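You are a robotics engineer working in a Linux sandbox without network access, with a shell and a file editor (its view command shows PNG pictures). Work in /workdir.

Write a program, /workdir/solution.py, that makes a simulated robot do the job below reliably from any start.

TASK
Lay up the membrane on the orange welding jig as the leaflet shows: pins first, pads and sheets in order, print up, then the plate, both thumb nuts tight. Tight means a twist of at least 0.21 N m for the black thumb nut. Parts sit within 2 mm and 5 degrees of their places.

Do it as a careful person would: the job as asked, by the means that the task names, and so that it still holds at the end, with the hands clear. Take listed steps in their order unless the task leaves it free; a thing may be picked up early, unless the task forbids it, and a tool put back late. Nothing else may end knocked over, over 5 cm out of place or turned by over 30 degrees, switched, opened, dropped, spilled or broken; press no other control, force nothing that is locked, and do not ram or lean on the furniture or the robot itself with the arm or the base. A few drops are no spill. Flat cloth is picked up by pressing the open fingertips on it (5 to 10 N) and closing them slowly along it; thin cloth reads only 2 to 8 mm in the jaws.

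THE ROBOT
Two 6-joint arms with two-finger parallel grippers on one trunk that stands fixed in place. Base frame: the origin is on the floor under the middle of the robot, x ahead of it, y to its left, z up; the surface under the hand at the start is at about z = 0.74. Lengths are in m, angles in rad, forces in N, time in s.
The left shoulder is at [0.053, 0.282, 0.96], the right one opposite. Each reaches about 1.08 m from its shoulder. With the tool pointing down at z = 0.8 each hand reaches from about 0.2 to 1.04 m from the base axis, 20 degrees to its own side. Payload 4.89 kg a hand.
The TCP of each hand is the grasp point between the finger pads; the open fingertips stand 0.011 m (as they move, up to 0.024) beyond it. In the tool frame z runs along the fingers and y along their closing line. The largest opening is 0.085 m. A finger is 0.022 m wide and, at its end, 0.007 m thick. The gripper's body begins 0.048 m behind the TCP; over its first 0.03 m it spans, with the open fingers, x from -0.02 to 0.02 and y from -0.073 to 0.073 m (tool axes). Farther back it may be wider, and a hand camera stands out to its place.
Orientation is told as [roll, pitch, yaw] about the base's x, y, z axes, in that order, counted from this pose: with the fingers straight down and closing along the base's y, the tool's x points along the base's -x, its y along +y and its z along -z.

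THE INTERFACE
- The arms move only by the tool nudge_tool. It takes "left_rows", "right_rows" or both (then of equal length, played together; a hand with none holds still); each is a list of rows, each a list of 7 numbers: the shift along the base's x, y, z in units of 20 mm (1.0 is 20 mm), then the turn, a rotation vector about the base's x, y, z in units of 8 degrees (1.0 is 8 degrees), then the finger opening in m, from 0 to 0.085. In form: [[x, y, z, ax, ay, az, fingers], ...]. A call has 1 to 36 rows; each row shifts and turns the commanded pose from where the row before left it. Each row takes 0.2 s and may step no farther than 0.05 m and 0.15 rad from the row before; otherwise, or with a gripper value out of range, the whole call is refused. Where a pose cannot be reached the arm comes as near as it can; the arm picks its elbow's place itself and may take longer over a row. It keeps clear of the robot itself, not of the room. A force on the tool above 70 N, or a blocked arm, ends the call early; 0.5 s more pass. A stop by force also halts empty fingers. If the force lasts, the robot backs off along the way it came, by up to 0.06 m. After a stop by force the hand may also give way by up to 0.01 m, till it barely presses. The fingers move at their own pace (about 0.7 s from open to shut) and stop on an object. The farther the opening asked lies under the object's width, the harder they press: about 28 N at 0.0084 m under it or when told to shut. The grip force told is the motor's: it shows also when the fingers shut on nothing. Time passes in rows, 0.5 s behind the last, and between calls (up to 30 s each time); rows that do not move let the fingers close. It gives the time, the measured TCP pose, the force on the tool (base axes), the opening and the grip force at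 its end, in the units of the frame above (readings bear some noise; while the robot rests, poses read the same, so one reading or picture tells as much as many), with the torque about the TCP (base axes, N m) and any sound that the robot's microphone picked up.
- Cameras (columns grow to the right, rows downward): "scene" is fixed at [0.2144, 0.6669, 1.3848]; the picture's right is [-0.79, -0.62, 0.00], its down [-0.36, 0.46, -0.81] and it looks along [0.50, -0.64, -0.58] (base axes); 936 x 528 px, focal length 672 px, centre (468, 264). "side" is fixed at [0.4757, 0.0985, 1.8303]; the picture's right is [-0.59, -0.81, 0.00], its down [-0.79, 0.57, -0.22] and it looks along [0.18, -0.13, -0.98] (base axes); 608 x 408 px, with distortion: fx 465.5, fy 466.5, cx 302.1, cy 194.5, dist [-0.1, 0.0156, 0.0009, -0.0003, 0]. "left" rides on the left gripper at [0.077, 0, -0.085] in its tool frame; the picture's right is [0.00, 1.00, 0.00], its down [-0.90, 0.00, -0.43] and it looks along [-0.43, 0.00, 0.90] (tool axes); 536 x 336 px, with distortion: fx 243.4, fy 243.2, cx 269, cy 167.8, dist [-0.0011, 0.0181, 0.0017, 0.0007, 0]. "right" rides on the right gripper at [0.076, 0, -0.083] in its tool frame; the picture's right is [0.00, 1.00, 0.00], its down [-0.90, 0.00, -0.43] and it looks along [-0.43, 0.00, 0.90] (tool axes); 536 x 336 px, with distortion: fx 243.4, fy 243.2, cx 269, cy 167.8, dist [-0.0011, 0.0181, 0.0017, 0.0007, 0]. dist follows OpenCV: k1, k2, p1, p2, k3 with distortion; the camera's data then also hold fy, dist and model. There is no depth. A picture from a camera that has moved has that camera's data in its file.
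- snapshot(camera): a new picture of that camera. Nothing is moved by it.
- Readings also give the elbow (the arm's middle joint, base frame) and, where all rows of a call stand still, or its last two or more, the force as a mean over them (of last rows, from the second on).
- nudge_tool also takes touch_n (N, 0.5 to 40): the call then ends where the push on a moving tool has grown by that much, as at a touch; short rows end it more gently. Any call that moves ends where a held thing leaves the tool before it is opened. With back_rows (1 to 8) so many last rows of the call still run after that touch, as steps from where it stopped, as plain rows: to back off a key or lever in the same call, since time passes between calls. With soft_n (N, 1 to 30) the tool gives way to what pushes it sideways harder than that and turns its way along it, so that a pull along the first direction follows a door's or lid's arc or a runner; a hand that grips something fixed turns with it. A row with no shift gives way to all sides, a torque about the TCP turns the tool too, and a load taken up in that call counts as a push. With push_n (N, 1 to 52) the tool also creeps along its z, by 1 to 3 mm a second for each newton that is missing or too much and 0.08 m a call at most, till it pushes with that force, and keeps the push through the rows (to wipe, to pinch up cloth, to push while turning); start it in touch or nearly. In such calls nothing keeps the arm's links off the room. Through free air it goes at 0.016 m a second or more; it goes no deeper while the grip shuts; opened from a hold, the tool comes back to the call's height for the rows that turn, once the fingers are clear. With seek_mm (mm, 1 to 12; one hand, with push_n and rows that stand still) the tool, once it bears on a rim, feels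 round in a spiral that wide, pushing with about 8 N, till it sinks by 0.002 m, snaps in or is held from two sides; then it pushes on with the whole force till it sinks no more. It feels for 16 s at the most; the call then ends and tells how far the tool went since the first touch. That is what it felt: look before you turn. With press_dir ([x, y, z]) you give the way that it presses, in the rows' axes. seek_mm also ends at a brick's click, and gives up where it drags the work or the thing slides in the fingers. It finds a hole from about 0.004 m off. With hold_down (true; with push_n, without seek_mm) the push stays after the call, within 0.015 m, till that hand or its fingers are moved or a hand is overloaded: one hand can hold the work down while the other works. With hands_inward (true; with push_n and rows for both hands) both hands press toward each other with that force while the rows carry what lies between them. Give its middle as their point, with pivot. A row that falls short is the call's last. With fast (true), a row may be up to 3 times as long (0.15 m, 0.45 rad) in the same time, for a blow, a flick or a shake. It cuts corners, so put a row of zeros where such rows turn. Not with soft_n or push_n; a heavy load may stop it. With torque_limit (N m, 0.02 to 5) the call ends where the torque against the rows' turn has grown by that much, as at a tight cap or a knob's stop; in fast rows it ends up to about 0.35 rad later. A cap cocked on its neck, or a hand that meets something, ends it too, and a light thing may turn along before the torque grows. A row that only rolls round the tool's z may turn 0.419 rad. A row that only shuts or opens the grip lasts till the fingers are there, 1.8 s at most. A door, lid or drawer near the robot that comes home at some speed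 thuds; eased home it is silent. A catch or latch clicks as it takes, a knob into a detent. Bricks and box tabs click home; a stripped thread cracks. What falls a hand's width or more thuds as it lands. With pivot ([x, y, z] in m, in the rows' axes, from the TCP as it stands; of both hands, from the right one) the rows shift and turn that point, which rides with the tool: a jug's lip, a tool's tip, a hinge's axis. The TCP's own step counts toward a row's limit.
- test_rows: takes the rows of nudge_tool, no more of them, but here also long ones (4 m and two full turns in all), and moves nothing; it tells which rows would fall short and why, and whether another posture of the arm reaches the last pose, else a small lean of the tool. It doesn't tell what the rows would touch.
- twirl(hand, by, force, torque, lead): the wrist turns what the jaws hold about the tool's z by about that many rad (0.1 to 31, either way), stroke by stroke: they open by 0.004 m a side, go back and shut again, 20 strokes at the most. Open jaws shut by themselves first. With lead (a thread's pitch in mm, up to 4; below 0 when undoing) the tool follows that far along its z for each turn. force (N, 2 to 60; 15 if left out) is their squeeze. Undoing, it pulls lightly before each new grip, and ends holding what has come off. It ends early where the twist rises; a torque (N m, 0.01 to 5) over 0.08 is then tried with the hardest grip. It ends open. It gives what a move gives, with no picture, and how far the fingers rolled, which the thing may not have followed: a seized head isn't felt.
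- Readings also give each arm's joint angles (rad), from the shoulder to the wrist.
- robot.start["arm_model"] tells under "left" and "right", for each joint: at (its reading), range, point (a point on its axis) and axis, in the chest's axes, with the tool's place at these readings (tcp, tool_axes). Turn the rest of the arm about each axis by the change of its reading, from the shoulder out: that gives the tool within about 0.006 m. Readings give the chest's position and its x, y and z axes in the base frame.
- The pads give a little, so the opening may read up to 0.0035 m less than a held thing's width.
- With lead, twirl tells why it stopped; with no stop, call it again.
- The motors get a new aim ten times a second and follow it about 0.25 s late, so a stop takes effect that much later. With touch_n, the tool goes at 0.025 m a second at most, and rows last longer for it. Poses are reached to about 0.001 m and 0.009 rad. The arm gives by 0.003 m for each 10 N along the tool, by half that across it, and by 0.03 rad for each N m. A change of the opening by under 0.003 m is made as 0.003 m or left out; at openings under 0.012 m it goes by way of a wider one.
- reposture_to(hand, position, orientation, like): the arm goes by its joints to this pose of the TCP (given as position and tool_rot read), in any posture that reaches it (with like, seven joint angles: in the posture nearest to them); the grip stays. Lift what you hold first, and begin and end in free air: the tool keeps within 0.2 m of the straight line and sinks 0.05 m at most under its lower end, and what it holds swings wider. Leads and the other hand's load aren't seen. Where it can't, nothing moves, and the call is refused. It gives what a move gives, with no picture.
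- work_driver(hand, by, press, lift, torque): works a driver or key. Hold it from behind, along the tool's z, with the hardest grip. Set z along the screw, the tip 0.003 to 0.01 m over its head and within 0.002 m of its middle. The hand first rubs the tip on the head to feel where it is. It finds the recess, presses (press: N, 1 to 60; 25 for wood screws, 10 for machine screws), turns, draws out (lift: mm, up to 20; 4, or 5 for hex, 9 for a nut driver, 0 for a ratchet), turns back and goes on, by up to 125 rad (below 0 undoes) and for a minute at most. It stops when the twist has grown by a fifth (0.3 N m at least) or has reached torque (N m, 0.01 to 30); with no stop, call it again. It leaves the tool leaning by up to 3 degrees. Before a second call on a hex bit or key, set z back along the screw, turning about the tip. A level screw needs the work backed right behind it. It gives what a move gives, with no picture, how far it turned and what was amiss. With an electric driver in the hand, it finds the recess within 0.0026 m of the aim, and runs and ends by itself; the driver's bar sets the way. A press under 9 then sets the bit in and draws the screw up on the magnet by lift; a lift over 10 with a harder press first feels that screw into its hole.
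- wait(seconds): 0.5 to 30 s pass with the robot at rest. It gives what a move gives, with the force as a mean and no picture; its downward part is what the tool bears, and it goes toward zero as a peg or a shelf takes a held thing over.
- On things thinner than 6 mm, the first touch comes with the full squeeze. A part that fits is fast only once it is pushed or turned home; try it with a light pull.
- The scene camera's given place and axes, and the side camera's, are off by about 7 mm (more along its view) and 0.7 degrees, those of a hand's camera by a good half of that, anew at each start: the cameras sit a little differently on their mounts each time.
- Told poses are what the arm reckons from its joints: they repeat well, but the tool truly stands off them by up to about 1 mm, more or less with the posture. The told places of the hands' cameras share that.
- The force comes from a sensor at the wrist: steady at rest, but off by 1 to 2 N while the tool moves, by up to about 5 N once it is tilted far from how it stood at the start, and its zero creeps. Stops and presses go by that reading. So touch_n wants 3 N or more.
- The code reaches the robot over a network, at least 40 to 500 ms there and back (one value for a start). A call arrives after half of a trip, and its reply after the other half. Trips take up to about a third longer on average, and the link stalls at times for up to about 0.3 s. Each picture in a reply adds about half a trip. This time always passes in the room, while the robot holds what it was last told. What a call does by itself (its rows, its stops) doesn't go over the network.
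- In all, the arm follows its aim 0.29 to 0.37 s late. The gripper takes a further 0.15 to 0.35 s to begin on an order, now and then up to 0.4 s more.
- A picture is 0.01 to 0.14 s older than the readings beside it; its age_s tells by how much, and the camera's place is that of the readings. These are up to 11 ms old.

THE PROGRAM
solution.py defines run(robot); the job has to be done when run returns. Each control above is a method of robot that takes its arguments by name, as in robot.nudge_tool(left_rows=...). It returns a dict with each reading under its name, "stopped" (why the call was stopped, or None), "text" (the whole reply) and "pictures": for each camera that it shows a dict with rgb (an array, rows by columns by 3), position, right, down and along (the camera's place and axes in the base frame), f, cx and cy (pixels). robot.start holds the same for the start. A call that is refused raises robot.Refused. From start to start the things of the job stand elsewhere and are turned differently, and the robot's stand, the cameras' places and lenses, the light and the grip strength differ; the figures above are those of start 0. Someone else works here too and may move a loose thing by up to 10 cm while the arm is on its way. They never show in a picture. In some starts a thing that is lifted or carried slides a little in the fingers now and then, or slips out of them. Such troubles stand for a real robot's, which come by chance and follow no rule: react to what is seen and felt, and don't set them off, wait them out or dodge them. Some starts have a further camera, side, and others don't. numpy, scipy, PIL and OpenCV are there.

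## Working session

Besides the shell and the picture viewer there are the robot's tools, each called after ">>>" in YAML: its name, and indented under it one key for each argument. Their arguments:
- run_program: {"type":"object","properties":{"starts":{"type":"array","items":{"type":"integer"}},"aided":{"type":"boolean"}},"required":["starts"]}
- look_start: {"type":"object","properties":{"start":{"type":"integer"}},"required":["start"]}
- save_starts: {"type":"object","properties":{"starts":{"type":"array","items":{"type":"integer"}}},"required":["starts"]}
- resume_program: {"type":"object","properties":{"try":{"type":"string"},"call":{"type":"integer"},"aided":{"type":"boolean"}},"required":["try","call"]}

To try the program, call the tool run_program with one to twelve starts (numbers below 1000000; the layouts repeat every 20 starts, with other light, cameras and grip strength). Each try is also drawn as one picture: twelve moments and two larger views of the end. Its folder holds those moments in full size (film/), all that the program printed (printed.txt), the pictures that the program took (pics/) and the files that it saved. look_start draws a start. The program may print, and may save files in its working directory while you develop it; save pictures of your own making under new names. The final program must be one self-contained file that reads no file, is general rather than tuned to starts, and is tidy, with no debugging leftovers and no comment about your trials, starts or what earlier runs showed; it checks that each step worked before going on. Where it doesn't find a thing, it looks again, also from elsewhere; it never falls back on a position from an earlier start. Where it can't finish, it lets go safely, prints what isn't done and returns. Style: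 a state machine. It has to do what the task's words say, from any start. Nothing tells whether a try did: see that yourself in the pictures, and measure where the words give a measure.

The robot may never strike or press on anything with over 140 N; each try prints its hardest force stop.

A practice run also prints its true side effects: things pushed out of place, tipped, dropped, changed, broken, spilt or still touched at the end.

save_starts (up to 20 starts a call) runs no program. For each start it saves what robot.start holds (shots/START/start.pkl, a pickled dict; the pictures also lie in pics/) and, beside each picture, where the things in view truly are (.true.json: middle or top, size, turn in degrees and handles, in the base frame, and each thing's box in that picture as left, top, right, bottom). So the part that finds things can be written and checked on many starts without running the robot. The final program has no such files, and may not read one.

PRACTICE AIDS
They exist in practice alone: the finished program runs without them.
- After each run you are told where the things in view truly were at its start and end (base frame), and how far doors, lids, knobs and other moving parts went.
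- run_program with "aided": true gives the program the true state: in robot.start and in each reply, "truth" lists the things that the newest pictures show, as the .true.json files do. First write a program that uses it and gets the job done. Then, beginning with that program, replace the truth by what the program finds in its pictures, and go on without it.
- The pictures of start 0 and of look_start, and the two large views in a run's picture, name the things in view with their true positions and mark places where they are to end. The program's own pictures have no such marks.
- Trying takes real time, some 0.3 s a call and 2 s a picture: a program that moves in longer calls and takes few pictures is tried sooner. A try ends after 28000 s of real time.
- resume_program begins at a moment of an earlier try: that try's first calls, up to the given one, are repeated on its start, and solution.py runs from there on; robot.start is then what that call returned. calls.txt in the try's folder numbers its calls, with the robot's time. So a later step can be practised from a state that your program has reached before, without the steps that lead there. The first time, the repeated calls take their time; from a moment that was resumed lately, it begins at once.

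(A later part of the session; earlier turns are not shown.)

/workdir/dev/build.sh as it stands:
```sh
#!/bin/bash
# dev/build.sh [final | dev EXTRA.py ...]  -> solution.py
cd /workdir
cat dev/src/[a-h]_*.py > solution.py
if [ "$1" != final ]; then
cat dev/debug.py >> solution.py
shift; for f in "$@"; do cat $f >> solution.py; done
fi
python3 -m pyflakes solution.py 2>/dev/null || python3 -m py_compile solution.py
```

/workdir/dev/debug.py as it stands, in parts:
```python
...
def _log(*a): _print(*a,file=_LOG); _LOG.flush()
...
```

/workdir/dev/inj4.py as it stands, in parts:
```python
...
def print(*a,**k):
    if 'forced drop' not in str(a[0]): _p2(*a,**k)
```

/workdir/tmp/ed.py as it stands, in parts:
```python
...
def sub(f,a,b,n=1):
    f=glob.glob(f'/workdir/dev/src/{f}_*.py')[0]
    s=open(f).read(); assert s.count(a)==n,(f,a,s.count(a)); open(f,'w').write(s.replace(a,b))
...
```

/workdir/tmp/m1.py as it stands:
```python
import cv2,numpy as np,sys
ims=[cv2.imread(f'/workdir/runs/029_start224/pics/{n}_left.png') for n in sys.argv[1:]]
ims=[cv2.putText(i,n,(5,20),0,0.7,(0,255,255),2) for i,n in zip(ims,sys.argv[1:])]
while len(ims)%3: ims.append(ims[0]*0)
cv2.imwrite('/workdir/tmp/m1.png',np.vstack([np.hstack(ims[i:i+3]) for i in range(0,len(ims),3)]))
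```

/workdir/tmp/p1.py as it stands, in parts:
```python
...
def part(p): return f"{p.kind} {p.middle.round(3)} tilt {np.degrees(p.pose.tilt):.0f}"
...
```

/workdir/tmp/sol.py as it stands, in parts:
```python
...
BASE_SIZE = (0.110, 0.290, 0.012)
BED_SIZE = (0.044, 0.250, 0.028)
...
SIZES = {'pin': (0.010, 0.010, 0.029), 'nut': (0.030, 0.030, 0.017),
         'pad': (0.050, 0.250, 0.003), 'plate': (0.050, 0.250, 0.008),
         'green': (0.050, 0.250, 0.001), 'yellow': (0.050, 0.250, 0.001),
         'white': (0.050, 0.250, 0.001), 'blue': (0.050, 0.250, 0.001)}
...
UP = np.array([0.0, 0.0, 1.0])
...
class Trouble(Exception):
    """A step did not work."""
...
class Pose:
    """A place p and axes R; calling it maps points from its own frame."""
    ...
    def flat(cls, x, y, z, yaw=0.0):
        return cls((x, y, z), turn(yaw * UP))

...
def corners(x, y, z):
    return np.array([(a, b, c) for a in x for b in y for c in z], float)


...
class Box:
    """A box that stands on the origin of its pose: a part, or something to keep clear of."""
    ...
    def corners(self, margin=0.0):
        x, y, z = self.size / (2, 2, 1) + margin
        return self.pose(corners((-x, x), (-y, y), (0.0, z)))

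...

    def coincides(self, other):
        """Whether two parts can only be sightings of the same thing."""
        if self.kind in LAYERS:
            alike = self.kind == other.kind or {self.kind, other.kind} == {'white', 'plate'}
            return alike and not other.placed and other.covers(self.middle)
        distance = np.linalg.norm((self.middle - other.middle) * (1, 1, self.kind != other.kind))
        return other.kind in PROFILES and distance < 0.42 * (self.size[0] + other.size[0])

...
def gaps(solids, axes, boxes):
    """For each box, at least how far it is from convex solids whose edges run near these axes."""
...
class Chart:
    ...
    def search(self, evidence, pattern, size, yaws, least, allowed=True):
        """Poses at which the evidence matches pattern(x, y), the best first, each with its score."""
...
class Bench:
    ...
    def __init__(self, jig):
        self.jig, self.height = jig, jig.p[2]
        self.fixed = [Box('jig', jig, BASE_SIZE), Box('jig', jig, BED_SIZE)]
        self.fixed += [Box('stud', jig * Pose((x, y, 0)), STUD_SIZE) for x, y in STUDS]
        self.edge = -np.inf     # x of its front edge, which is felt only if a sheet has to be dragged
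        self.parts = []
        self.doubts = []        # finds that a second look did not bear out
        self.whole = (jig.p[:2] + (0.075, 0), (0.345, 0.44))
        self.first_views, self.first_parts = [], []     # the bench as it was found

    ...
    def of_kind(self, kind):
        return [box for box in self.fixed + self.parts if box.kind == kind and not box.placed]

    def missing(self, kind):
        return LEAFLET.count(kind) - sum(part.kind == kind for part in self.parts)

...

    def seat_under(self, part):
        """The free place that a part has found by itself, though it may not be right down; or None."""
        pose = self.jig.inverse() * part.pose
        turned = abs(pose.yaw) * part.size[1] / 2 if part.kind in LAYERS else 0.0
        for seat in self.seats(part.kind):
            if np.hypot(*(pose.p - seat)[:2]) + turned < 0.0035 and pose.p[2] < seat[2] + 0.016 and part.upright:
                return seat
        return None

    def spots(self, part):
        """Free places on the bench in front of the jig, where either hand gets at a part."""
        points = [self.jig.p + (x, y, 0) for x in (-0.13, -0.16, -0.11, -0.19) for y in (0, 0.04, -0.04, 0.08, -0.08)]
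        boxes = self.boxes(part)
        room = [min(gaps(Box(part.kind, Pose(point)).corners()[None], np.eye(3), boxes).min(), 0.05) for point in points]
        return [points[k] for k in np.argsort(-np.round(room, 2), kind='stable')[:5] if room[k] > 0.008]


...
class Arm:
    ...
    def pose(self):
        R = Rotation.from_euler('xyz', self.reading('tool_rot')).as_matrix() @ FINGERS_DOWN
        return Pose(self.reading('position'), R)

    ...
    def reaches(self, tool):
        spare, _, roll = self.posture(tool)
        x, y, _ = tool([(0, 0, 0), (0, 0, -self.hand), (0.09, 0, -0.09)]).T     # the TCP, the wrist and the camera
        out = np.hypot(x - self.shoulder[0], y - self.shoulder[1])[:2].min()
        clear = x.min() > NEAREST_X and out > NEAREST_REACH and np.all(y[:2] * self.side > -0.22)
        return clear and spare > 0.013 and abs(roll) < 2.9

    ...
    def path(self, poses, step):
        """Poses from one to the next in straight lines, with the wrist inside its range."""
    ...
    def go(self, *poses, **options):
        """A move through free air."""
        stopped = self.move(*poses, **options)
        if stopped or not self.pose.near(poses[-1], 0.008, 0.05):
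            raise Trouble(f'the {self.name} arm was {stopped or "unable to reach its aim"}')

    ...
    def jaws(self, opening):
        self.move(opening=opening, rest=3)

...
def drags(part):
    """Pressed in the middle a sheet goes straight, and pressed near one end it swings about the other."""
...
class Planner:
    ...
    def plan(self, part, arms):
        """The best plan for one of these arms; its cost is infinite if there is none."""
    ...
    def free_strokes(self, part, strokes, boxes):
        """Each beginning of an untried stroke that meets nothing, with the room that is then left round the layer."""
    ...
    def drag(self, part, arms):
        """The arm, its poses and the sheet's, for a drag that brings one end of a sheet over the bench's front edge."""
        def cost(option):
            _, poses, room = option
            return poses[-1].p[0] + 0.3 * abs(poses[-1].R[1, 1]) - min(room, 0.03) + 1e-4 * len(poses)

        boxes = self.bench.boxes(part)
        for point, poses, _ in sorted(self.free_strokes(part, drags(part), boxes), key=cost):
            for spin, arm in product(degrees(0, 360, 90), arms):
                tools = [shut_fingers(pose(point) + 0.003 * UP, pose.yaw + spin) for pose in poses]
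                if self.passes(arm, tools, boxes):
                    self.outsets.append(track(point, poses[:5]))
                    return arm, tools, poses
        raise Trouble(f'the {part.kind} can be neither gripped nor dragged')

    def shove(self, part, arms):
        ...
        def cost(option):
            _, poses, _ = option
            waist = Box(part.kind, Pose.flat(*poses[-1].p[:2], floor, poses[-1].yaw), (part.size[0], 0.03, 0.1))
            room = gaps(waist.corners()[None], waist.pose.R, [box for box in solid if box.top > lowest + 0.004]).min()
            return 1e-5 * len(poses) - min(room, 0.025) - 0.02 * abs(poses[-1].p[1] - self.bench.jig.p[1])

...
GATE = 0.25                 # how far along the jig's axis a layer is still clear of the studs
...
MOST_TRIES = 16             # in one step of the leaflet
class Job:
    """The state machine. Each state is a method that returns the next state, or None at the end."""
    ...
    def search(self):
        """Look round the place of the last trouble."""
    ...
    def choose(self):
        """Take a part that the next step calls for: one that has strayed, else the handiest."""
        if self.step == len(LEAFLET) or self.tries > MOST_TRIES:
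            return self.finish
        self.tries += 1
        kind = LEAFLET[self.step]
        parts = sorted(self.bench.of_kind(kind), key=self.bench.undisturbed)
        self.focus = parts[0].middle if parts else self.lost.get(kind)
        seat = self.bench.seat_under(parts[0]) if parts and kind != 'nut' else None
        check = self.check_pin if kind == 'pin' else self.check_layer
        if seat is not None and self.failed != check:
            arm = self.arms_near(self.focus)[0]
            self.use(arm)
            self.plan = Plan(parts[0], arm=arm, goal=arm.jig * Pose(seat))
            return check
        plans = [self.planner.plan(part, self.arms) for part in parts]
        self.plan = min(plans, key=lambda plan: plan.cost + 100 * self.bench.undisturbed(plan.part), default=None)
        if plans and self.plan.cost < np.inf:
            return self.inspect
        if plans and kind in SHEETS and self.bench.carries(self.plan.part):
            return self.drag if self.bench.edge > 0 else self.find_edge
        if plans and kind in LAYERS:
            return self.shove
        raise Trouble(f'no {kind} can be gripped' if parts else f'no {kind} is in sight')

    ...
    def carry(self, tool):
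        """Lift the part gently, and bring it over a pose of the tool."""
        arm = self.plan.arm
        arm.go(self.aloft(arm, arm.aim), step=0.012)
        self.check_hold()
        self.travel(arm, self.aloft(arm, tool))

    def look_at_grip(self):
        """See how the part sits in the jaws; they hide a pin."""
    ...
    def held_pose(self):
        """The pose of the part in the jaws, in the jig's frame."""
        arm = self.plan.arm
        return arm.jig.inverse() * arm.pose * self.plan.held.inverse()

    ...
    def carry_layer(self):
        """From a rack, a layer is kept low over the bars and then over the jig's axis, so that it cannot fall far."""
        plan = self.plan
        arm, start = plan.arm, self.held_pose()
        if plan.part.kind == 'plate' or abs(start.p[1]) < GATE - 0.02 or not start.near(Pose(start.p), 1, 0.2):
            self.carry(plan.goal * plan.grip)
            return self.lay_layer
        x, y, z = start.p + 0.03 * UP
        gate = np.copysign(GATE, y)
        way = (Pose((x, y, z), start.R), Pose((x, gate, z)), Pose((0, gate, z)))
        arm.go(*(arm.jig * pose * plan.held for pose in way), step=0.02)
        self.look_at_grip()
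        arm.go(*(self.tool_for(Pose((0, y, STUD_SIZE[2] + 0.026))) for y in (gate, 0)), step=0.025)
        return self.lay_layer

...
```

```bash
cd /workdir && cat > tmp/z5.py <<'E'
import glob,re,os,sys
for d in sorted(glob.glob('/workdir/runs/'+sys.argv[1]+'*')):
    L=open(d+'/log.txt').read().split('\n')
    J=[l for l in L if l.startswith('   cal [')]
    j=[float(x) for x in re.search(r'array\(\[(.*?)\]',J[0])[1].split(',')]
    inj=None; out=[]
    for i,l in enumerate(L):
        m=re.match(r'== (\d+) step (\d+) (\w+)',l)
        if m:
            if inj and m[3] in('drag','shove','survey','set_down','put_back'): out.append(m[3])
            if inj and m[3] in('next_step','finish'):
                if 'plate' not in inj or len(sys.argv)>2: print(os.path.basename(d)[-3:],inj,*out,'FAILED' if m[3]=='finish' else '')
                inj=None
        if 'INJECT' in l and not inj: inj=l[10:]; out=[]; first=True
        if inj and l.startswith('!! TROUBLE') and 'forced' not in l: out.append('T:'+l.split()[2])
        m=inj and first and re.search(r'plan (\w+) \[(.*?)\] tilt (\S+) yaw (\S+) (\w+)',l)
        if m:
            p=[float(x) for x in m[2].split()]; first=False
            out.append('-> %.3f %.3f %.3f t%s y%s %s'%(p[0]-j[0],p[1]-j[1],p[2]-j[2],m[3],m[4],m[5]))
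E
tmp/py tmp/z5.py 028 | cut -c1-200
```

```text
304 pad at [-0.001  0.216  0.085] -> 0.001 0.216 0.031 t0 y-1 left 
304 green at [-0.002 -0.192  0.085] -> 0.011 -0.194 0.047 t12 y-5 right 
304 yellow at [0.    0.084 0.085] -> 0.002 0.079 0.055 t10 y0 left 
304 white at [ 0.001 -0.214  0.085] -> 0.004 -0.216 0.032 t2 y1 left 
304 blue at [-0.001  0.175  0.085] -> -0.019 0.173 0.033 t9 y-22 left T:check_layer shove T:shove survey 
304 pad at [ 0.    -0.026  0.085] -> -0.034 -0.023 0.031 t36 y-8 left 
306 pad at [ 0.001 -0.035  0.085] -> 0.062 0.297 0.030 t0 y1 left 
306 green at [ 0.    -0.179  0.085] -> -0.007 -0.180 0.050 t9 y1 right 
306 yellow at [-0.     0.242  0.085] -> 0.000 0.243 0.031 t1 y-0 right 
306 white at [ 0.001 -0.223  0.085] -> -0.001 -0.223 0.043 t9 y1 right 
306 blue at [-0.003  0.131  0.085] -> -0.075 0.145 0.017 t10 y-47 right 
308 pad at [-0.001 -0.034  0.085] -> 0.062 0.297 0.030 t0 y1 left T:check_layer survey shove shove T:carry_layer shove T:shove shove T:shove shove T:shove shove T:shove shove T:shove FAILED
309 pad at [-0.     0.035  0.085] -> -0.001 0.036 0.056 t4 y-1 left 
309 green at [-0.003 -0.155  0.085] -> 0.025 -0.157 0.031 t1 y-16 left 
309 yellow at [0.002 0.2   0.085] -> 0.002 0.200 0.047 t8 y0 left 
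309 white at [ 0.    -0.161  0.085] -> -0.007 -0.166 0.044 t15 y7 left 
309 blue at [0.002 0.051 0.085] -> 0.002 0.050 0.052 t8 y0 left 
309 pad at [ 0.001 -0.213  0.085] -> 0.000 -0.228 0.041 t9 y-0 right 
310 pad at [0.001 0.238 0.085] -> -0.005 0.238 0.031 t1 y1 left 
310 green at [-0.001 -0.067  0.085] -> 0.003 -0.066 0.053 t10 y-4 left 
310 yellow at [-0.     0.181  0.085] -> -0.008 0.185 0.048 t9 y-3 left 
310 white at [ 0.001 -0.061  0.085] -> 0.001 -0.058 0.052 t8 y0 left 
310 blue at [0.    0.179 0.085] -> 0.032 0.172 0.024 t6 y26 left 
310 pad at [ 0.001 -0.102  0.085] -> 0.042 -0.093 0.027 t29 y-13 right 
315 pad at [ 0.002 -0.166  0.085] -> 0.001 -0.166 0.053 t10 y-0 right 
315 green at [-0.    -0.121  0.085] -> -0.032 -0.124 0.032 t5 y-1 right 
315 yellow at [-0.001  0.208  0.085] -> 0.020 0.214 0.032 t1 y8 left 
315 white at [-0.002 -0.229  0.085] -> -0.002 -0.230 0.041 t9 y3 right 
315 blue at [0.002 0.129 0.085] -> -0.090 0.121 0.017 t7 y-15 left 
315 pad at [-0.003  0.032  0.085] -> -0.006 0.033 0.054 t24 y2 left 
316 pad at [ 0.002 -0.233  0.085] -> 0.003 -0.237 0.031 t0 y1 left 
316 green at [-0.001 -0.011  0.085] -> 0.000 -0.010 0.060 t0 y1 right 
316 yellow at [0.001 0.246 0.085] -> 0.002 0.248 0.032 t1 y0 left 
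316 white at [-0.003 -0.233  0.085] -> -0.005 -0.238 0.031 t1 y1 right 
316 blue at [0.001 0.097 0.085] -> 0.071 0.082 0.009 t14 y-4 NO drag drag drag drag drag drag drag drag drag drag drag drag drag T:drag drag T:drag FAILED
317 pad at [-0.001 -0.167  0.085] -> -0.027 -0.160 0.032 t0 y9 right T:lay_layer put_back set_down 
317 green at [-0.002 -0.097  0.085] -> -0.034 -0.086 0.032 t4 y3 right 
317 yellow at [-0.     0.147  0.085] -> 0.029 0.154 0.033 t1 y18 left 
317 white at [ 0.002 -0.031  0.085] -> 0.005 -0.025 0.055 t4 y-6 left 
317 blue at [-0.001  0.015  0.085] -> -0.001 0.016 0.060 t0 y-0 left 
317 pad at [0.001 0.056 0.085] -> 0.002 0.057 0.055 t8 y-1 left 
318 pad at [ 0.002 -0.117  0.085] survey -> 0.062 0.297 0.030 t0 y1 left T:check_layer T:check_layer T:check_layer T:check_layer T:check_layer T:check_layer T:check_layer T:check_layer FAILED
319 pad at [ 0.    -0.112  0.085] -> 0.000 -0.112 0.061 t14 y1 right 
319 green at [ 0.004 -0.074  0.085] -> 0.007 -0.072 0.054 t10 y-1 right 
319 yellow at [-0.001  0.207  0.085] -> 0.005 0.209 0.046 t16 y2 left 
319 white at [-0.004 -0.081  0.085] -> -0.074 -0.080 0.008 t15 y-1 NO drag drag drag drag 
319 blue at [-0.     0.214  0.085] -> -0.002 0.215 0.032 t2 y1 left 
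319 pad at [-0.     0.177  0.085] -> 0.023 0.175 0.039 t20 y10 left 
```

```bash
cd /workdir && sed -i 's/_left.png/_{S}.png/; s/^ims=\[cv2.imread/R,S=sys.argv[1:3]; del sys.argv[1:3]\nims=[cv2.imread/; s/029_start224/{R}/' tmp/m1.py && tmp/py tmp/m1.py 029_start224 right 186 252 254 256 263 274 
```

```text
(no output)
```

View /workdir/tmp/m1.png

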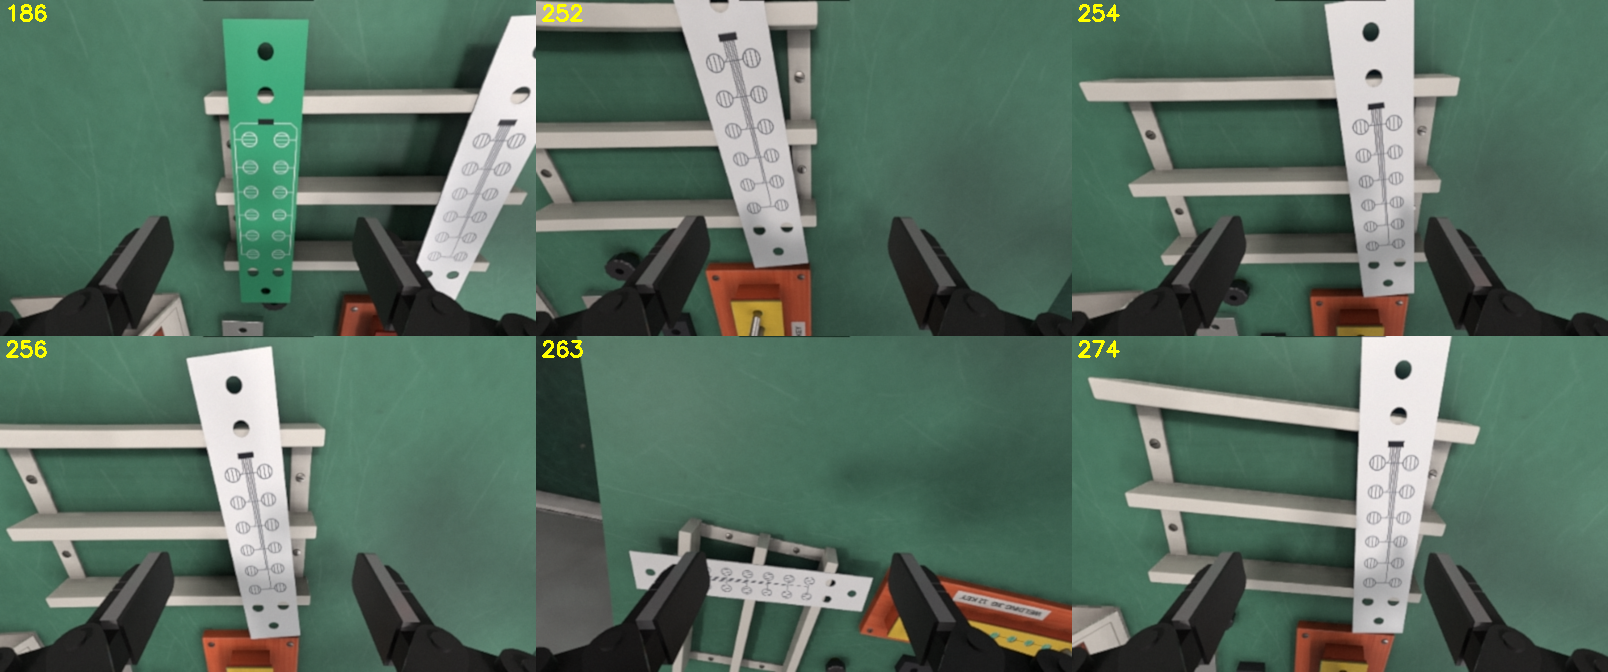

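```bash
cd /workdir && tmp/py tmp/m1.py 029_start224 right 052 155 159 166 182 184 186 195 198; awk '$2>300 && $2<345' runs/029_start224/calls.txt | tr '\n' ';'
```

```text
159 300.2 s nudge_tool;160 301.3 s nudge_tool;161 302.5 s nudge_tool;162 305.3 s nudge_tool;163 307.7 s nudge_tool;164 311.3 s nudge_tool;165 311.5 s snapshot;166 316.4 s nudge_tool;167 316.6 s snapshot;168 319.3 s nudge_tool;169 319.5 s snapshot;170 322.0 s nudge_tool;171 323.1 s nudge_tool;172 323.3 s snapshot;173 328.1 s nudge_tool;174 328.3 s snapshot;175 331.4 s nudge_tool;176 333.0 s nudge_tool;177 335.2 s nudge_tool;178 335.4 s snapshot;179 337.4 s nudge_tool;180 341.2 s nudge_tool;181 342.4 s nudge_tool;
```

View /workdir/tmp/m1.png

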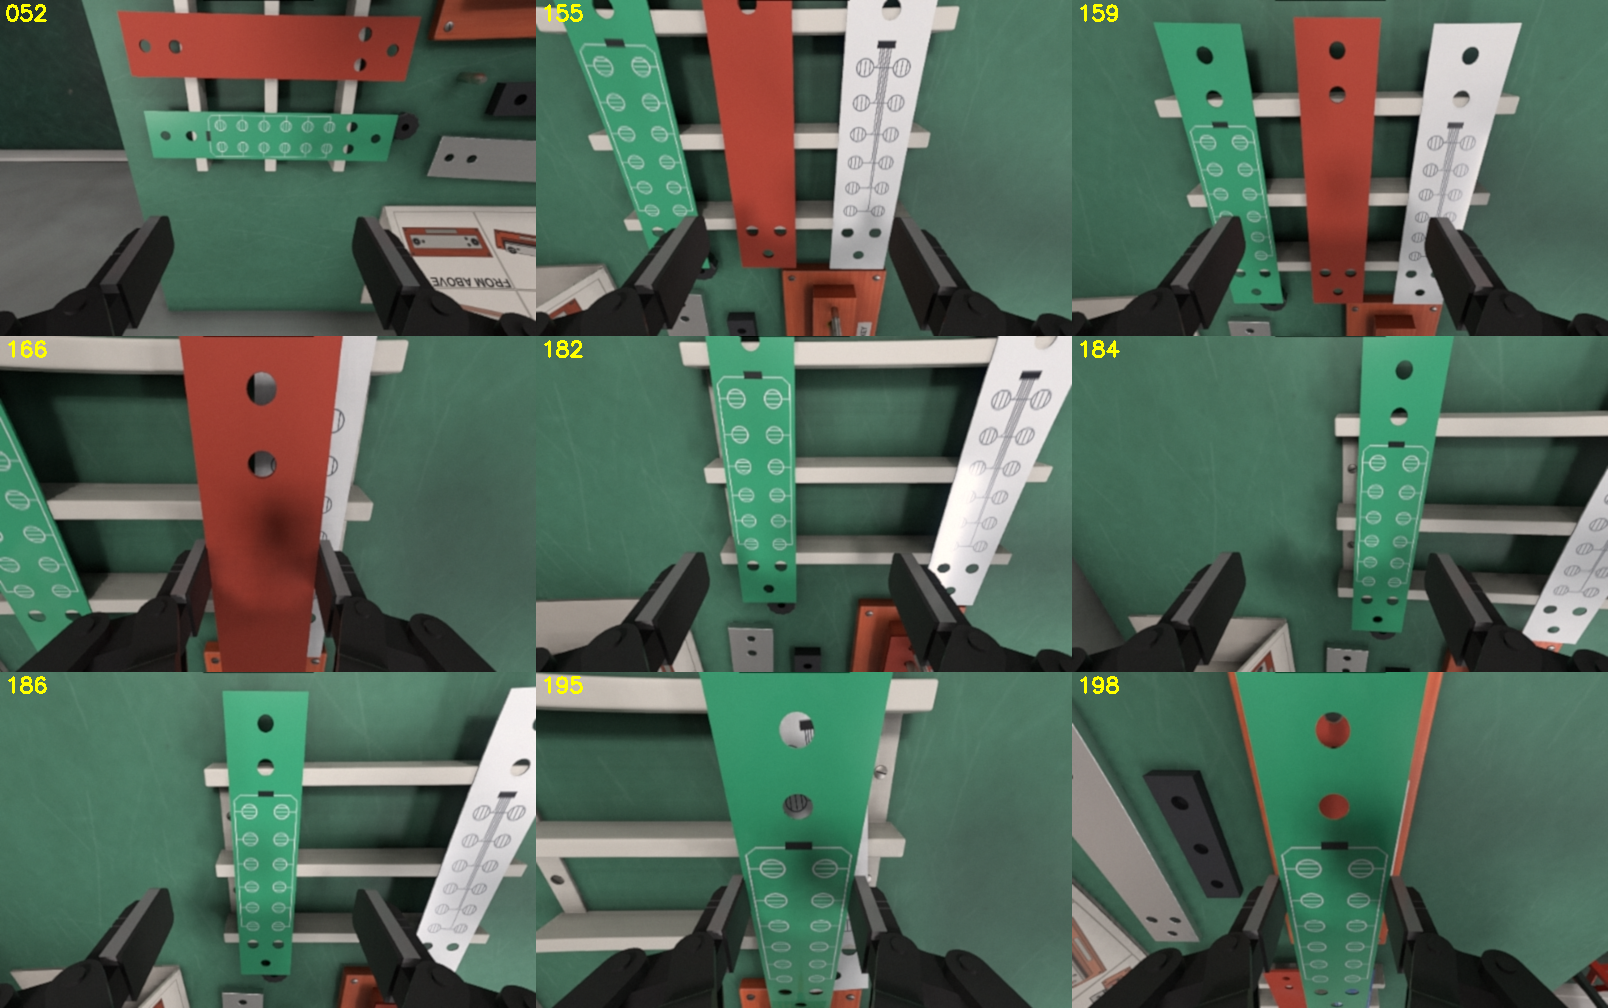

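```bash
cd /workdir && cat > tmp/q3.py <<'E'
import glob,re,numpy as np
R=[]
for d in sorted(glob.glob('/workdir/runs/0[2-3]*/log.txt')):
    L=open(d).read()
    for m in re.finditer(r'step (\d) carry_layer\n((?:(?!==).*\n)*)',L):
        if m[1]=='9' or 'INJECT' in m[2]: continue
        i=re.search(r'inhand share (\S+) n \d+ d \[(.*?)\] rot \[(.*?)\]',m[2])
        if i:
            dd,r=np.array(i[2].split(),float),np.array(i[3].split(),float); R.append(np.r_[dd,r])
            if abs(r[0])>3 or abs(r[1])>4 or np.abs(dd).max()>4: print(d.split('/')[3],m[1],i[1],dd,r)
R=np.array(R); print(len(R),np.percentile(abs(R[:,3]),[50,80,90,95,99]))
E
tmp/py tmp/q3.py; grep -h "TROUBLE" runs/022*/log.txt runs/026*/log.txt runs/027*/log.txt runs/030*/log.txt | grep -v "forced\|left the tool" | cut -c1-100 | sort | uniq -c | sort -rn | head -30
```

```text
021_start151 6 0.95 [ -0.1  -1.  -14.2] [-1.137e+01  1.000e-02  4.000e-02]
021_start152 4 0.74 [ -0.5  -0.5 -11.4] [-11.24  -0.34  -0.2 ]
021_start153 5 0.91 [-0.2 -0.2 -3.4] [ 3.47 -0.15 -0.19]
021_start155 3 0.88 [-0.9  0.2 -4.4] [-4.22 -0.01 -0.35]
022_start209 6 0.87 [-0.5 -0.2 -4.7] [-4.04 -0.1  -0.15]
022_start209 7 0.81 [ 0.3  0.7 -9.6] [ 9.82 -0.27 -0.16]
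026_start210 5 0.53 [  0.  -23.2  -1.6] [ 0.19  0.01 -0.03]
026_start210 5 0.55 [  0.3 -22.9  -1.2] [ 0.76 -0.03  0.25]
026_start212 7 0.72 [-0.2 12.4 -2.4] [ 2.84  0.07 -0.45]
026_start218 4 0.89 [-0.2 -0.2 -3.8] [-3.7  -0.17 -0.02]
027_start303 4 0.90 [-0.3  0.4 -4.1] [-3.97 -0.28  0.12]
030_start226 4 0.88 [ 0.1 -0.3 -3.5] [-3.36 -0.27  0.09]
030_start226 7 0.67 [ 1.1 -0.7 -4. ] [ 0.39  9.24 -0.56]
223 [0.17  0.342 0.538 2.867 8.588]
      6 !! TROUBLE slide the plate can be neither gripped nor slid
      3 !! TROUBLE pick the nut is not in the jaws
      3 !! TROUBLE inspect the nut is not where it seemed to be
      2 !! TROUBLE pick the plate is not in the jaws
      2 !! TROUBLE lay_layer the green sits too crookedly in the jaws
      2 !! TROUBLE inspect the pin is not where it seemed to be
      2 !! TROUBLE choose no nut is in sight
      1 !! TROUBLE lay_layer the yellow sits too crookedly in the jaws
      1 !! TROUBLE lay_layer the yellow does not go over the studs
      1 !! TROUBLE lay_layer the pad is not in the jaws
      1 !! TROUBLE check_layer the yellow is not seen on the stack
      1 !! TROUBLE check_layer the yellow does not lie flat on the stack
      1 !! TROUBLE check_layer the green does not lie flat on the stack
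```

```bash
cd /workdir && cat tmp/ed.py && cat > tmp/e_a1.py <<'E'
from ed import *
sub('h','''        x, y, z = start.p + 0.03 * UP
        gate = np.copysign(GATE, y)
        way = (Pose((x, y, z), start.R), Pose((x, gate, z)), Pose((0, gate, z)))
        arm.go(*(arm.jig * pose * plan.held for pose in way), step=0.02)
        self.look_at_grip()
''','''        x, y, z = start.p + 0.036 * UP
        gate = np.copysign(GATE, y)
        for way in ([Pose((x, y, z), start.R)], [Pose((x, gate, z)), Pose((0, gate, z))]):
            arm.go(*(arm.jig * pose * plan.held for pose in way), step=0.02)
            self.look_at_grip()
''')
sub('h','''        parts = sorted(self.bench.of_kind(kind), key=self.bench.undisturbed)
        self.focus = parts[0].middle if parts else self.lost.get(kind)
''','''        parts = sorted(self.bench.of_kind(kind), key=self.bench.undisturbed)
        if kind == 'pad':       # one that has fallen must not get under the other
            unseen = self.bench.missing(kind) and self.tries < MOST_TRIES / 2
            parts = [] if unseen else [part for part in parts if self.bench.blocks_stack(part)] or parts
        self.focus = parts[0].middle if parts else self.lost.get(kind)
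''')
sub('e','''    def seat_under(self, part):''','''    def blocks_stack(self, part):
        """Whether a part is in the way of the next layer."""
        return gaps(part.corners()[None], part.pose.R, [Box('stack', self.jig, (*SIZES['pad'][:2], 0.1))])[0] < 0.02

    def seat_under(self, part):''')
E
cd tmp && ./py e_a1.py && cd .. && dev/build.sh dev dev/inj4.py && echo ok
```

```text
import glob
def sub(f,a,b,n=1):
    f=glob.glob(f'/workdir/dev/src/{f}_*.py')[0]
    s=open(f).read(); assert s.count(a)==n,(f,a,s.count(a)); open(f,'w').write(s.replace(a,b))
def block(f,a,z,b):
    f=glob.glob(f'/workdir/dev/src/{f}_*.py')[0]
    s=open(f).read(); assert s.count(a)==1,(f,a,s.count(a)); i=s.index(a); j=s.index(z,i+1) if z else len(s); open(f,'w').write(s[:i]+b+s[j:])
ok
```

```bash
cd /workdir && cat > tmp/e_a2.py <<'E'
from ed import *
sub('g','''        """The arm, its poses and the sheet's, for a drag that brings one end of a sheet over the bench's front edge."""
''','''        """The arm, its poses and the sheet's, for a drag that brings one end of a sheet over the bench's front edge.

        A sheet that leans on the jig's base rides up onto it.
        """
''')
sub('g','''        boxes = self.bench.boxes(part)
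        for point, poses, _ in sorted(self.free_strokes(part, drags(part), boxes), key=cost):
''','''        base = self.bench.base
        leans = part.top > base.top and part.gap(base) < 0.002
        boxes = self.bench.boxes(part, base) if leans else self.bench.boxes(part)
        for point, poses, _ in sorted(self.free_strokes(part, drags(part), boxes), key=cost):
''')
sub('e','''        self.fixed = [Box('jig', jig, BASE_SIZE), Box('jig', jig, BED_SIZE)]
''','''        self.base = Box('jig', jig, BASE_SIZE)
        self.fixed = [self.base, Box('jig', jig, BED_SIZE)]
''')
sub('e','''        return gaps(part.corners()[None], part.pose.R, [Box('stack', self.jig, (*SIZES['pad'][:2], 0.1))])[0] < 0.02
''','''        return part.gap(Box('stack', self.jig, (*SIZES['pad'][:2], 0.1))) < 0.02
''')
sub('a','''    def coincides(self, other):''','''    def gap(self, *others):
        """At least how far it is from the nearest of other boxes."""
        return gaps(self.corners()[None], self.pose.R, others).min()

    def coincides(self, other):''')
sub('e','''min(gaps(Box(part.kind, Pose(point)).corners()[None], np.eye(3), boxes).min(), 0.05)''','''min(Box(part.kind, Pose(point)).gap(*boxes), 0.05)''')
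sub('g','''            room = gaps(waist.corners()[None], waist.pose.R, [box for box in solid if box.top > lowest + 0.004]).min()
''','''            room = waist.gap(*(box for box in solid if box.top > lowest + 0.004))
''')
E
cd tmp && ./py e_a2.py && cd .. && cat tmp/x4.py | head -40
```

```text
from p1 import *
run,a,kind='026_start212',95,'plate'
d=pickle.load(open(glob.glob(f'/workdir/runs/{run}*/data.pkl')[0],'rb'))
fn=f'/workdir/tmp/b3_{run}.pkl'
if not os.path.exists(fn):
    V=loadrun(run); b=first(V); b.first_views=[]; pickle.dump(b,open(fn,'wb'))
b=pickle.load(open(fn,'rb'))
b.parts=[Box(k,Pose(p,R),placed=pl) for k,p,R,pl in d['shots'][a]['parts']]
A=arms(b.jig,int(run.split('start')[1])%20); q=b.of_kind(kind)[0]
def at(x,y,z,tilt,yaw=0): return Box.about('plate',b.jig*Pose.flat(x,y,z,np.radians(yaw))*Pose(R=turn((0,np.radians(tilt),0)))).pose
for name,pose in (('212',q.pose),('gap',at(0.081,0,0.011,-16)),('flat by bed',at(0.052,0.005,0.016,0)),('lean stack',at(0.04,0.01,0.032,45)),('out',at(0.066,0.0,0.013,20)),('front',at(-0.052,0.005,0.016,0))):
  q.pose=pose; P=Planner(b); print(name)
  for k in range(4):
    t=time.time(); p=P.plan(q,A); print('  ',desc(p),f'{time.time()-t:.1f}s')
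    if p.cost<np.inf: break
    t=time.time()
    try: arm,tools,poses=P.shove(q,A)
    except Trouble as e: print(e); break
    end=poses[-1]
    print('   shove',arm.name,len(tools),tools[0].p-b.jig.p-fingertip(0)*UP,tools[-1].p-tools[0].p,'yaw',np.degrees(tools[0].yaw).round(),np.degrees(end.yaw).round(),end.p-b.jig.p,f'{time.time()-t:.1f}s')
    q.pose=end
```

```bash
cd /workdir && cat > dev/inj5.py <<'E'

# forced drops: the first pad beside the studs, two sheets into the gap behind the jig; ends before the second pad
_carry_layer=Job.carry_layer
_DONE={}
def carry_layer(self):
    plan=self.plan; rng=_DROP['rng']; kind=plan.part.kind; arm=plan.arm; n=_DONE.get(self.step,0)
    if n<1 and self.step in (3,4,6,8):
        for _ in range(10):
            side=np.sign(self.held_pose().p[1])
            if kind=='pad': pose=Pose.flat(rng.choice([-1,1])*rng.uniform(0.008,0.025),side*rng.uniform(0.0,0.12),0.075,rng.normal(0,0.03))
            else: pose=Pose.flat(rng.uniform(0.062,0.07),side*rng.uniform(0,0.08),0.045,rng.normal(0,0.01))
            tool=arm.jig*pose*plan.held
            if arm.reaches(tool):
                self.carry(tool); arm.go(tool); o=arm.opening
                arm.jaws(plan.width+0.008); arm.jaws(o); _DROP['n']+=1; _DONE[self.step]=n+1
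                self.tries=1; self.planner.failures=set(); plan.start=None
                _log('!! INJECT',kind,'at',pose.p.round(3)); raise Trouble('forced drop')
    return _carry_layer(self)
Job.carry_layer=carry_layer
_choose=Job.choose
def choose(self): return self.finish if self.step==9 else _choose(self)
Job.choose=choose
_p2=print
def print(*a,**k):
    if 'forced drop' not in str(a[0]): _p2(*a,**k)
E
dev/build.sh dev dev/inj5.py && echo ok
```

```text
ok
```

>>> run_program:
  starts: [306,308,316,318,301,307]
  aided: true

```text
start 306: the program ran to its end; ended at 1316 s after 696 calls; force stops 0; side effects: none; picture: runs/033_start306/film.png
truly, at the start (base frame, m): silicone pad middle [0.832, 0.264, 0.769], turned -89.0 degrees; green circuit sheet middle [0.914, -0.328, 0.768], turned -91.0 degrees; yellow spacer sheet middle [0.914, 0.26, 0.768], turned -89.0 degrees; white circuit sheet middle [0.75, -0.326, 0.768], turned -91.0 degrees; blue face sheet middle [0.75, 0.262, 0.768], turned -89.0 degrees; silicone pad middle [0.832, -0.33, 0.769], turned -91.0 degrees; pressure plate middle [0.944, -0.077, 0.744], turned -96.0 degrees; register pin middle [0.968, 0.098, 0.754], turned -165.0 degrees; register pin middle [0.88, -0.033, 0.758], turned -90.0 degrees; register pin middle [0.837, -0.147, 0.754], turned 34.0 degrees; black thumb nut middle [0.977, 0.14, 0.749], turned -12.0 degrees; black thumb nut middle [0.815, -0.2, 0.749], turned 144.0 degrees
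truly, at the end (base frame, m): 
[8] shove: the pad can be neither gripped nor shoved
[8] shove: the pad can be neither gripped nor shoved
[8] Not done: pad, plate, nut, nut
steps 8 t 1316 cpu 161 injected 4

start 308: the program ran to its end; ended at 1393 s after 810 calls; force stops 0; side effects: none; picture: runs/033_start308/film.png
truly, at the start (base frame, m): silicone pad middle [0.682, 0.264, 0.769], turned -89.0 degrees; green circuit sheet middle [0.764, -0.328, 0.768], turned -91.0 degrees; yellow spacer sheet middle [0.764, 0.26, 0.768], turned -89.0 degrees; white circuit sheet middle [0.6, -0.326, 0.768], turned -91.0 degrees; blue face sheet middle [0.6, 0.262, 0.768], turned -89.0 degrees; silicone pad middle [0.682, -0.33, 0.769], turned -91.0 degrees; pressure plate middle [0.79, -0.014, 0.744], turned -87.0 degrees; register pin middle [0.693, 0.052, 0.745], turned 93.0 degrees; register pin middle [0.73, -0.033, 0.758], turned -90.0 degrees; register pin middle [0.73, -0.075, 0.758], turned -90.0 degrees; black thumb nut middle [0.723, 0.097, 0.749], turned -99.0 degrees; black thumb nut middle [0.486, -0.292, 0.749], turned -158.0 degrees; keycap middle [0.664, 0.472, 0.751], turned -91.0 degrees; keycap middle [0.617, 0.47, 0.751], turned -85.0 degrees; keycap middle [0.715, 0.473, 0.751], turned -88.0 degrees; keycap middle [0.763, 0.471, 0.751], turned -88.0 degrees
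truly, at the end (base frame, m): silicone pad middle [0.62, -0.032, 0.769], turned -90.0 degrees; green circuit sheet middle [0.62, -0.033, 0.771], turned -90.0 degrees; yellow spacer sheet middle [0.62, -0.032, 0.772], turned -90.0 degrees; white circuit sheet middle [0.62, -0.032, 0.773], turned -90.0 degrees; blue face sheet middle [0.62, -0.033, 0.774], turned -90.0 degrees; silicone pad middle [0.62, -0.033, 0.776], turned -90.0 degrees; pressure plate middle [0.79, -0.014, 0.744], turned -87.0 degrees; register pin middle [0.608, 0.05, 0.77], turned 109.0 degrees; register pin middle [0.632, 0.05, 0.77], turned -110.0 degrees; register pin middle [0.62, -0.115, 0.771], turned -131.0 degrees; black thumb nut middle [0.723, 0.097, 0.749], turned -99.0 degrees; black thumb nut middle [0.486, -0.292, 0.749], turned -158.0 degrees; keycap middle [0.617, 0.47, 0.751], turned -85.0 degrees; keycap middle [0.615, 0.524, 0.751], turned -91.0 degrees; keycap middle [0.615, 0.574, 0.751], turned -93.0 degrees; keycap middle [0.664, 0.472, 0.751], turned -91.0 degrees
[3] choose: no pad is in sight
[3] choose: no pad is in sight
[3] pick: the pad is not in the jaws
[4] shove: the green can be neither gripped nor shoved
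[8] choose: no pad is in sight
[9] Not done: plate, nut, nut
steps 9 t 1393 cpu 225 injected 4

start 316: the program ran to its end; ended at 1505 s after 696 calls; force stops 0; side effects: none; picture: runs/033_start316/film.png
truly, at the start (base frame, m): silicone pad middle [0.732, 0.414, 0.769], turned -89.0 degrees; green circuit sheet middle [0.814, -0.178, 0.768], turned -91.0 degrees; yellow spacer sheet middle [0.814, 0.41, 0.768], turned -89.0 degrees; white circuit sheet middle [0.65, -0.176, 0.768], turned -91.0 degrees; blue face sheet middle [0.65, 0.412, 0.768], turned -89.0 degrees; silicone pad middle [0.732, -0.18, 0.769], turned -91.0 degrees; pressure plate middle [0.86, 0.106, 0.744], turned -86.0 degrees; register pin middle [0.775, 0.205, 0.754], turned 169.0 degrees; register pin middle [0.78, 0.117, 0.758], turned -90.0 degrees; register pin middle [0.78, 0.075, 0.758], turned -90.0 degrees; black thumb nut middle [0.786, 0.014, 0.749], turned -79.0 degrees; keycap middle [0.667, 0.62, 0.751], turned -85.0 degrees; keycap middle [0.714, 0.622, 0.751], turned -91.0 degrees; keycap middle [0.765, 0.623, 0.751], turned -88.0 degrees; keycap middle [0.665, 0.674, 0.751], turned -91.0 degrees; keycap middle [0.716, 0.673, 0.751], turned -94.0 degrees
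truly, at the end (base frame, m): silicone pad middle [0.656, 0.116, 0.775], turned -82.0 degrees; green circuit sheet middle [0.656, 0.116, 0.777], turned -82.0 degrees; yellow spacer sheet middle [0.582, 0.069, 0.767], turned -35.0 degrees; white circuit sheet middle [0.669, 0.118, 0.783], turned -90.0 degrees; blue face sheet middle [0.65, 0.412, 0.768], turned -89.0 degrees; silicone pad middle [0.593, 0.036, 0.748], turned -90.0 degrees; pressure plate middle [0.86, 0.106, 0.744], turned -86.0 degrees; register pin middle [0.682, 0.199, 0.771], turned -147.0 degrees; register pin middle [0.657, 0.199, 0.771], turned -57.0 degrees; register pin middle [0.669, 0.035, 0.771], turned -123.0 degrees; black thumb nut middle [0.732, 0.459, 0.749], turned 87.0 degrees; black thumb nut middle [0.786, 0.014, 0.749], turned -79.0 degrees; keycap middle [0.667, 0.62, 0.751], turned -85.0 degrees; keycap tray middle [0.74, 0.697, 0.745], turned -90.0 degrees
[6] check_layer: the white does not lie flat on the stack
[6] lay_layer: the white is not in the jaws
[6] check_layer: the white does not lie flat on the stack
[6] check_layer: the white does not lie flat on the stack
[6] check_layer: the white does not lie flat on the stack
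[6] pick: the white is not in the jaws
[6] check_layer: the white does not lie flat on the stack
[6] Not done: white, blue, pad, plate, nut, nut
steps 6 t 1504 cpu 211 injected 3

start 318: the program ran to its end; ended at 797 s after 471 calls; force stops 0; side effects: none; picture: runs/033_start318/film.png
truly, at the start (base frame, m): silicone pad middle [0.732, 0.414, 0.769], turned -89.0 degrees; green circuit sheet middle [0.814, -0.178, 0.768], turned -91.0 degrees; yellow spacer sheet middle [0.814, 0.41, 0.768], turned -89.0 degrees; white circuit sheet middle [0.65, -0.176, 0.768], turned -91.0 degrees; blue face sheet middle [0.65, 0.412, 0.768], turned -89.0 degrees; silicone pad middle [0.732, -0.18, 0.769], turned -91.0 degrees; pressure plate middle [0.861, 0.122, 0.744], turned -87.0 degrees; register pin middle [0.772, 0.189, 0.754], turned 138.0 degrees; register pin middle [0.78, 0.117, 0.758], turned -90.0 degrees; register pin middle [0.791, 0.024, 0.754], turned 57.0 degrees; black thumb nut middle [0.478, 0.325, 0.749], turned 109.0 degrees; black thumb nut middle [0.892, -0.106, 0.749], turned -78.0 degrees; keycap middle [0.667, 0.62, 0.751], turned -85.0 degrees; keycap middle [0.714, 0.622, 0.751], turned -91.0 degrees
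truly, at the end (base frame, m): silicone pad middle [0.671, 0.118, 0.776], turned -90.0 degrees; green circuit sheet middle [0.67, 0.117, 0.771], turned -90.0 degrees; yellow spacer sheet middle [0.67, 0.117, 0.772], turned -90.0 degrees; white circuit sheet middle [0.67, 0.117, 0.773], turned -90.0 degrees; blue face sheet middle [0.67, 0.117, 0.774], turned -90.0 degrees; silicone pad middle [0.67, 0.118, 0.769], turned -90.0 degrees; pressure plate middle [0.861, 0.122, 0.744], turned -87.0 degrees; register pin middle [0.682, 0.199, 0.77], turned 108.0 degrees; register pin middle [0.658, 0.199, 0.77], turned -50.0 degrees; register pin middle [0.67, 0.036, 0.771], turned -12.0 degrees; black thumb nut middle [0.478, 0.325, 0.749], turned 109.0 degrees; black thumb nut middle [0.892, -0.106, 0.749], turned -78.0 degrees; keycap middle [0.667, 0.62, 0.751], turned -85.0 degrees; keycap middle [0.665, 0.674, 0.751], turned -91.0 degrees; keycap middle [0.714, 0.622, 0.751], turned -91.0 degrees; keycap middle [0.665, 0.724, 0.751], turned -93.0 degrees
[8] choose: no pad is in sight
[8] inspect: the pad is not where it seemed to be
[9] Not done: plate, nut, nut
steps 9 t 797 cpu 142 injected 4

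start 301: the program ran to its end; ended at 1102 s after 649 calls; force stops 0; side effects: none; picture: runs/033_start301/film.png
truly, at the start (base frame, m): silicone pad middle [0.632, 0.314, 0.769], turned -89.0 degrees; green circuit sheet middle [0.714, -0.278, 0.768], turned -91.0 degrees; yellow spacer sheet middle [0.714, 0.31, 0.768], turned -89.0 degrees; white circuit sheet middle [0.55, -0.276, 0.768], turned -91.0 degrees; blue face sheet middle [0.55, 0.312, 0.768], turned -89.0 degrees; silicone pad middle [0.632, -0.28, 0.769], turned -91.0 degrees; pressure plate middle [0.76, 0.015, 0.744], turned -92.0 degrees; register pin middle [0.68, 0.059, 0.758], turned -90.0 degrees; register pin middle [0.702, 0.025, 0.754], turned 26.0 degrees; register pin middle [0.488, -0.024, 0.754], turned -21.0 degrees; black thumb nut middle [0.805, 0.235, 0.749], turned 113.0 degrees; black thumb nut middle [0.399, -0.318, 0.749], turned -126.0 degrees; keycap middle [0.713, 0.521, 0.751], turned -88.0 degrees; leaflet middle [0.907, -0.023, 0.873], turned -90.0 degrees; keycap middle [0.665, 0.523, 0.751], turned -88.0 degrees; keycap middle [0.614, 0.522, 0.751], turned -91.0 degrees
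truly, at the end (base frame, m): silicone pad middle [0.571, 0.017, 0.769], turned -90.0 degrees; green circuit sheet middle [0.57, 0.017, 0.771], turned -90.0 degrees; yellow spacer sheet middle [0.57, 0.017, 0.772], turned -90.0 degrees; white circuit sheet middle [0.57, 0.018, 0.773], turned -90.0 degrees; blue face sheet middle [0.57, 0.018, 0.774], turned -90.0 degrees; silicone pad middle [0.641, -0.063, 0.75], turned -83.0 degrees; pressure plate middle [0.76, 0.015, 0.744], turned -92.0 degrees; register pin middle [0.582, 0.099, 0.77], turned 11.0 degrees; register pin middle [0.558, 0.099, 0.771], turned 61.0 degrees; register pin middle [0.57, -0.065, 0.77], turned 55.0 degrees; black thumb nut middle [0.805, 0.235, 0.749], turned 113.0 degrees; black thumb nut middle [0.399, -0.318, 0.749], turned -126.0 degrees; keycap middle [0.567, 0.52, 0.751], turned -85.0 degrees; keycap middle [0.565, 0.574, 0.751], turned -91.0 degrees; keycap middle [0.614, 0.522, 0.751], turned -91.0 degrees; keycap middle [0.565, 0.624, 0.751], turned -93.0 degrees
[0] insert_pin: the right arm was stopped in row 6 (right hand): the held thing left the tool; the commanded pose 
[3] carry_layer: the left arm was stopped in row 5 (left hand): the held thing left the tool; the commanded pose i
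[8] shove: the pad can be neither gripped nor shoved
[8] shove: the pad can be neither gripped nor shoved
[8] shove: the pad can be neither gripped nor shoved
[8] shove: the pad can be neither gripped nor shoved
[8] shove: the pad can be neither gripped nor shoved
[8] shove: the pad can be neither gripped nor shoved
[8] shove: the pad can be neither gripped nor shoved
[8] Not done: pad, plate, nut, nut
steps 8 t 1102 cpu 179 injected 4

start 307: the program ran to its end; ended at 1296 s after 617 calls; force stops 0; side effects: none; picture: runs/033_start307/film.png
truly, at the start (base frame, m): silicone pad middle [0.732, 0.314, 0.769], turned -89.0 degrees; green circuit sheet middle [0.814, -0.278, 0.768], turned -91.0 degrees; yellow spacer sheet middle [0.814, 0.31, 0.768], turned -89.0 degrees; white circuit sheet middle [0.65, -0.276, 0.768], turned -91.0 degrees; blue face sheet middle [0.65, 0.312, 0.768], turned -89.0 degrees; silicone pad middle [0.732, -0.28, 0.769], turned -91.0 degrees; pressure plate middle [0.86, 0.017, 0.744], turned -91.0 degrees; register pin middle [0.797, 0.129, 0.754], turned 156.0 degrees; register pin middle [0.78, 0.017, 0.758], turned -90.0 degrees; register pin middle [0.766, -0.085, 0.754], turned 175.0 degrees; black thumb nut middle [0.485, 0.358, 0.749], turned -142.0 degrees; black thumb nut middle [0.804, -0.067, 0.749], turned 179.0 degrees; keycap middle [0.667, 0.52, 0.751], turned -85.0 degrees; keycap middle [0.714, 0.522, 0.751], turned -91.0 degrees; keycap middle [0.665, 0.574, 0.751], turned -91.0 degrees; keycap middle [0.765, 0.523, 0.751], turned -88.0 degrees
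truly, at the end (base frame, m): silicone pad middle [0.671, 0.018, 0.776], turned -90.0 degrees; green circuit sheet middle [0.671, 0.017, 0.771], turned -90.0 degrees; yellow spacer sheet middle [0.671, 0.017, 0.772], turned -90.0 degrees; white circuit sheet middle [0.67, 0.018, 0.773], turned -90.0 degrees; blue face sheet middle [0.671, 0.017, 0.774], turned -90.0 degrees; silicone pad middle [0.671, 0.017, 0.769], turned -90.0 degrees; pressure plate middle [0.86, 0.017, 0.744], turned -91.0 degrees; register pin middle [0.682, 0.099, 0.77], turned 124.0 degrees; register pin middle [0.658, 0.099, 0.771], turned -34.0 degrees; register pin middle [0.67, -0.065, 0.77], turned -145.0 degrees; black thumb nut middle [0.485, 0.358, 0.749], turned -142.0 degrees; black thumb nut middle [0.804, -0.067, 0.749], turned 179.0 degrees; keycap middle [0.667, 0.52, 0.751], turned -85.0 degrees; keycap middle [0.665, 0.574, 0.751], turned -91.0 degrees; keycap middle [0.665, 0.624, 0.751], turned -93.0 degrees; keycap middle [0.714, 0.522, 0.751], turned -91.0 degrees
[6] carry_layer: the right arm was stopped in row 3 (right hand): the held thing left the tool; the commanded pose
[9] Not done: plate, nut, nut
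steps 9 t 1296 cpu 165 injected 4
```

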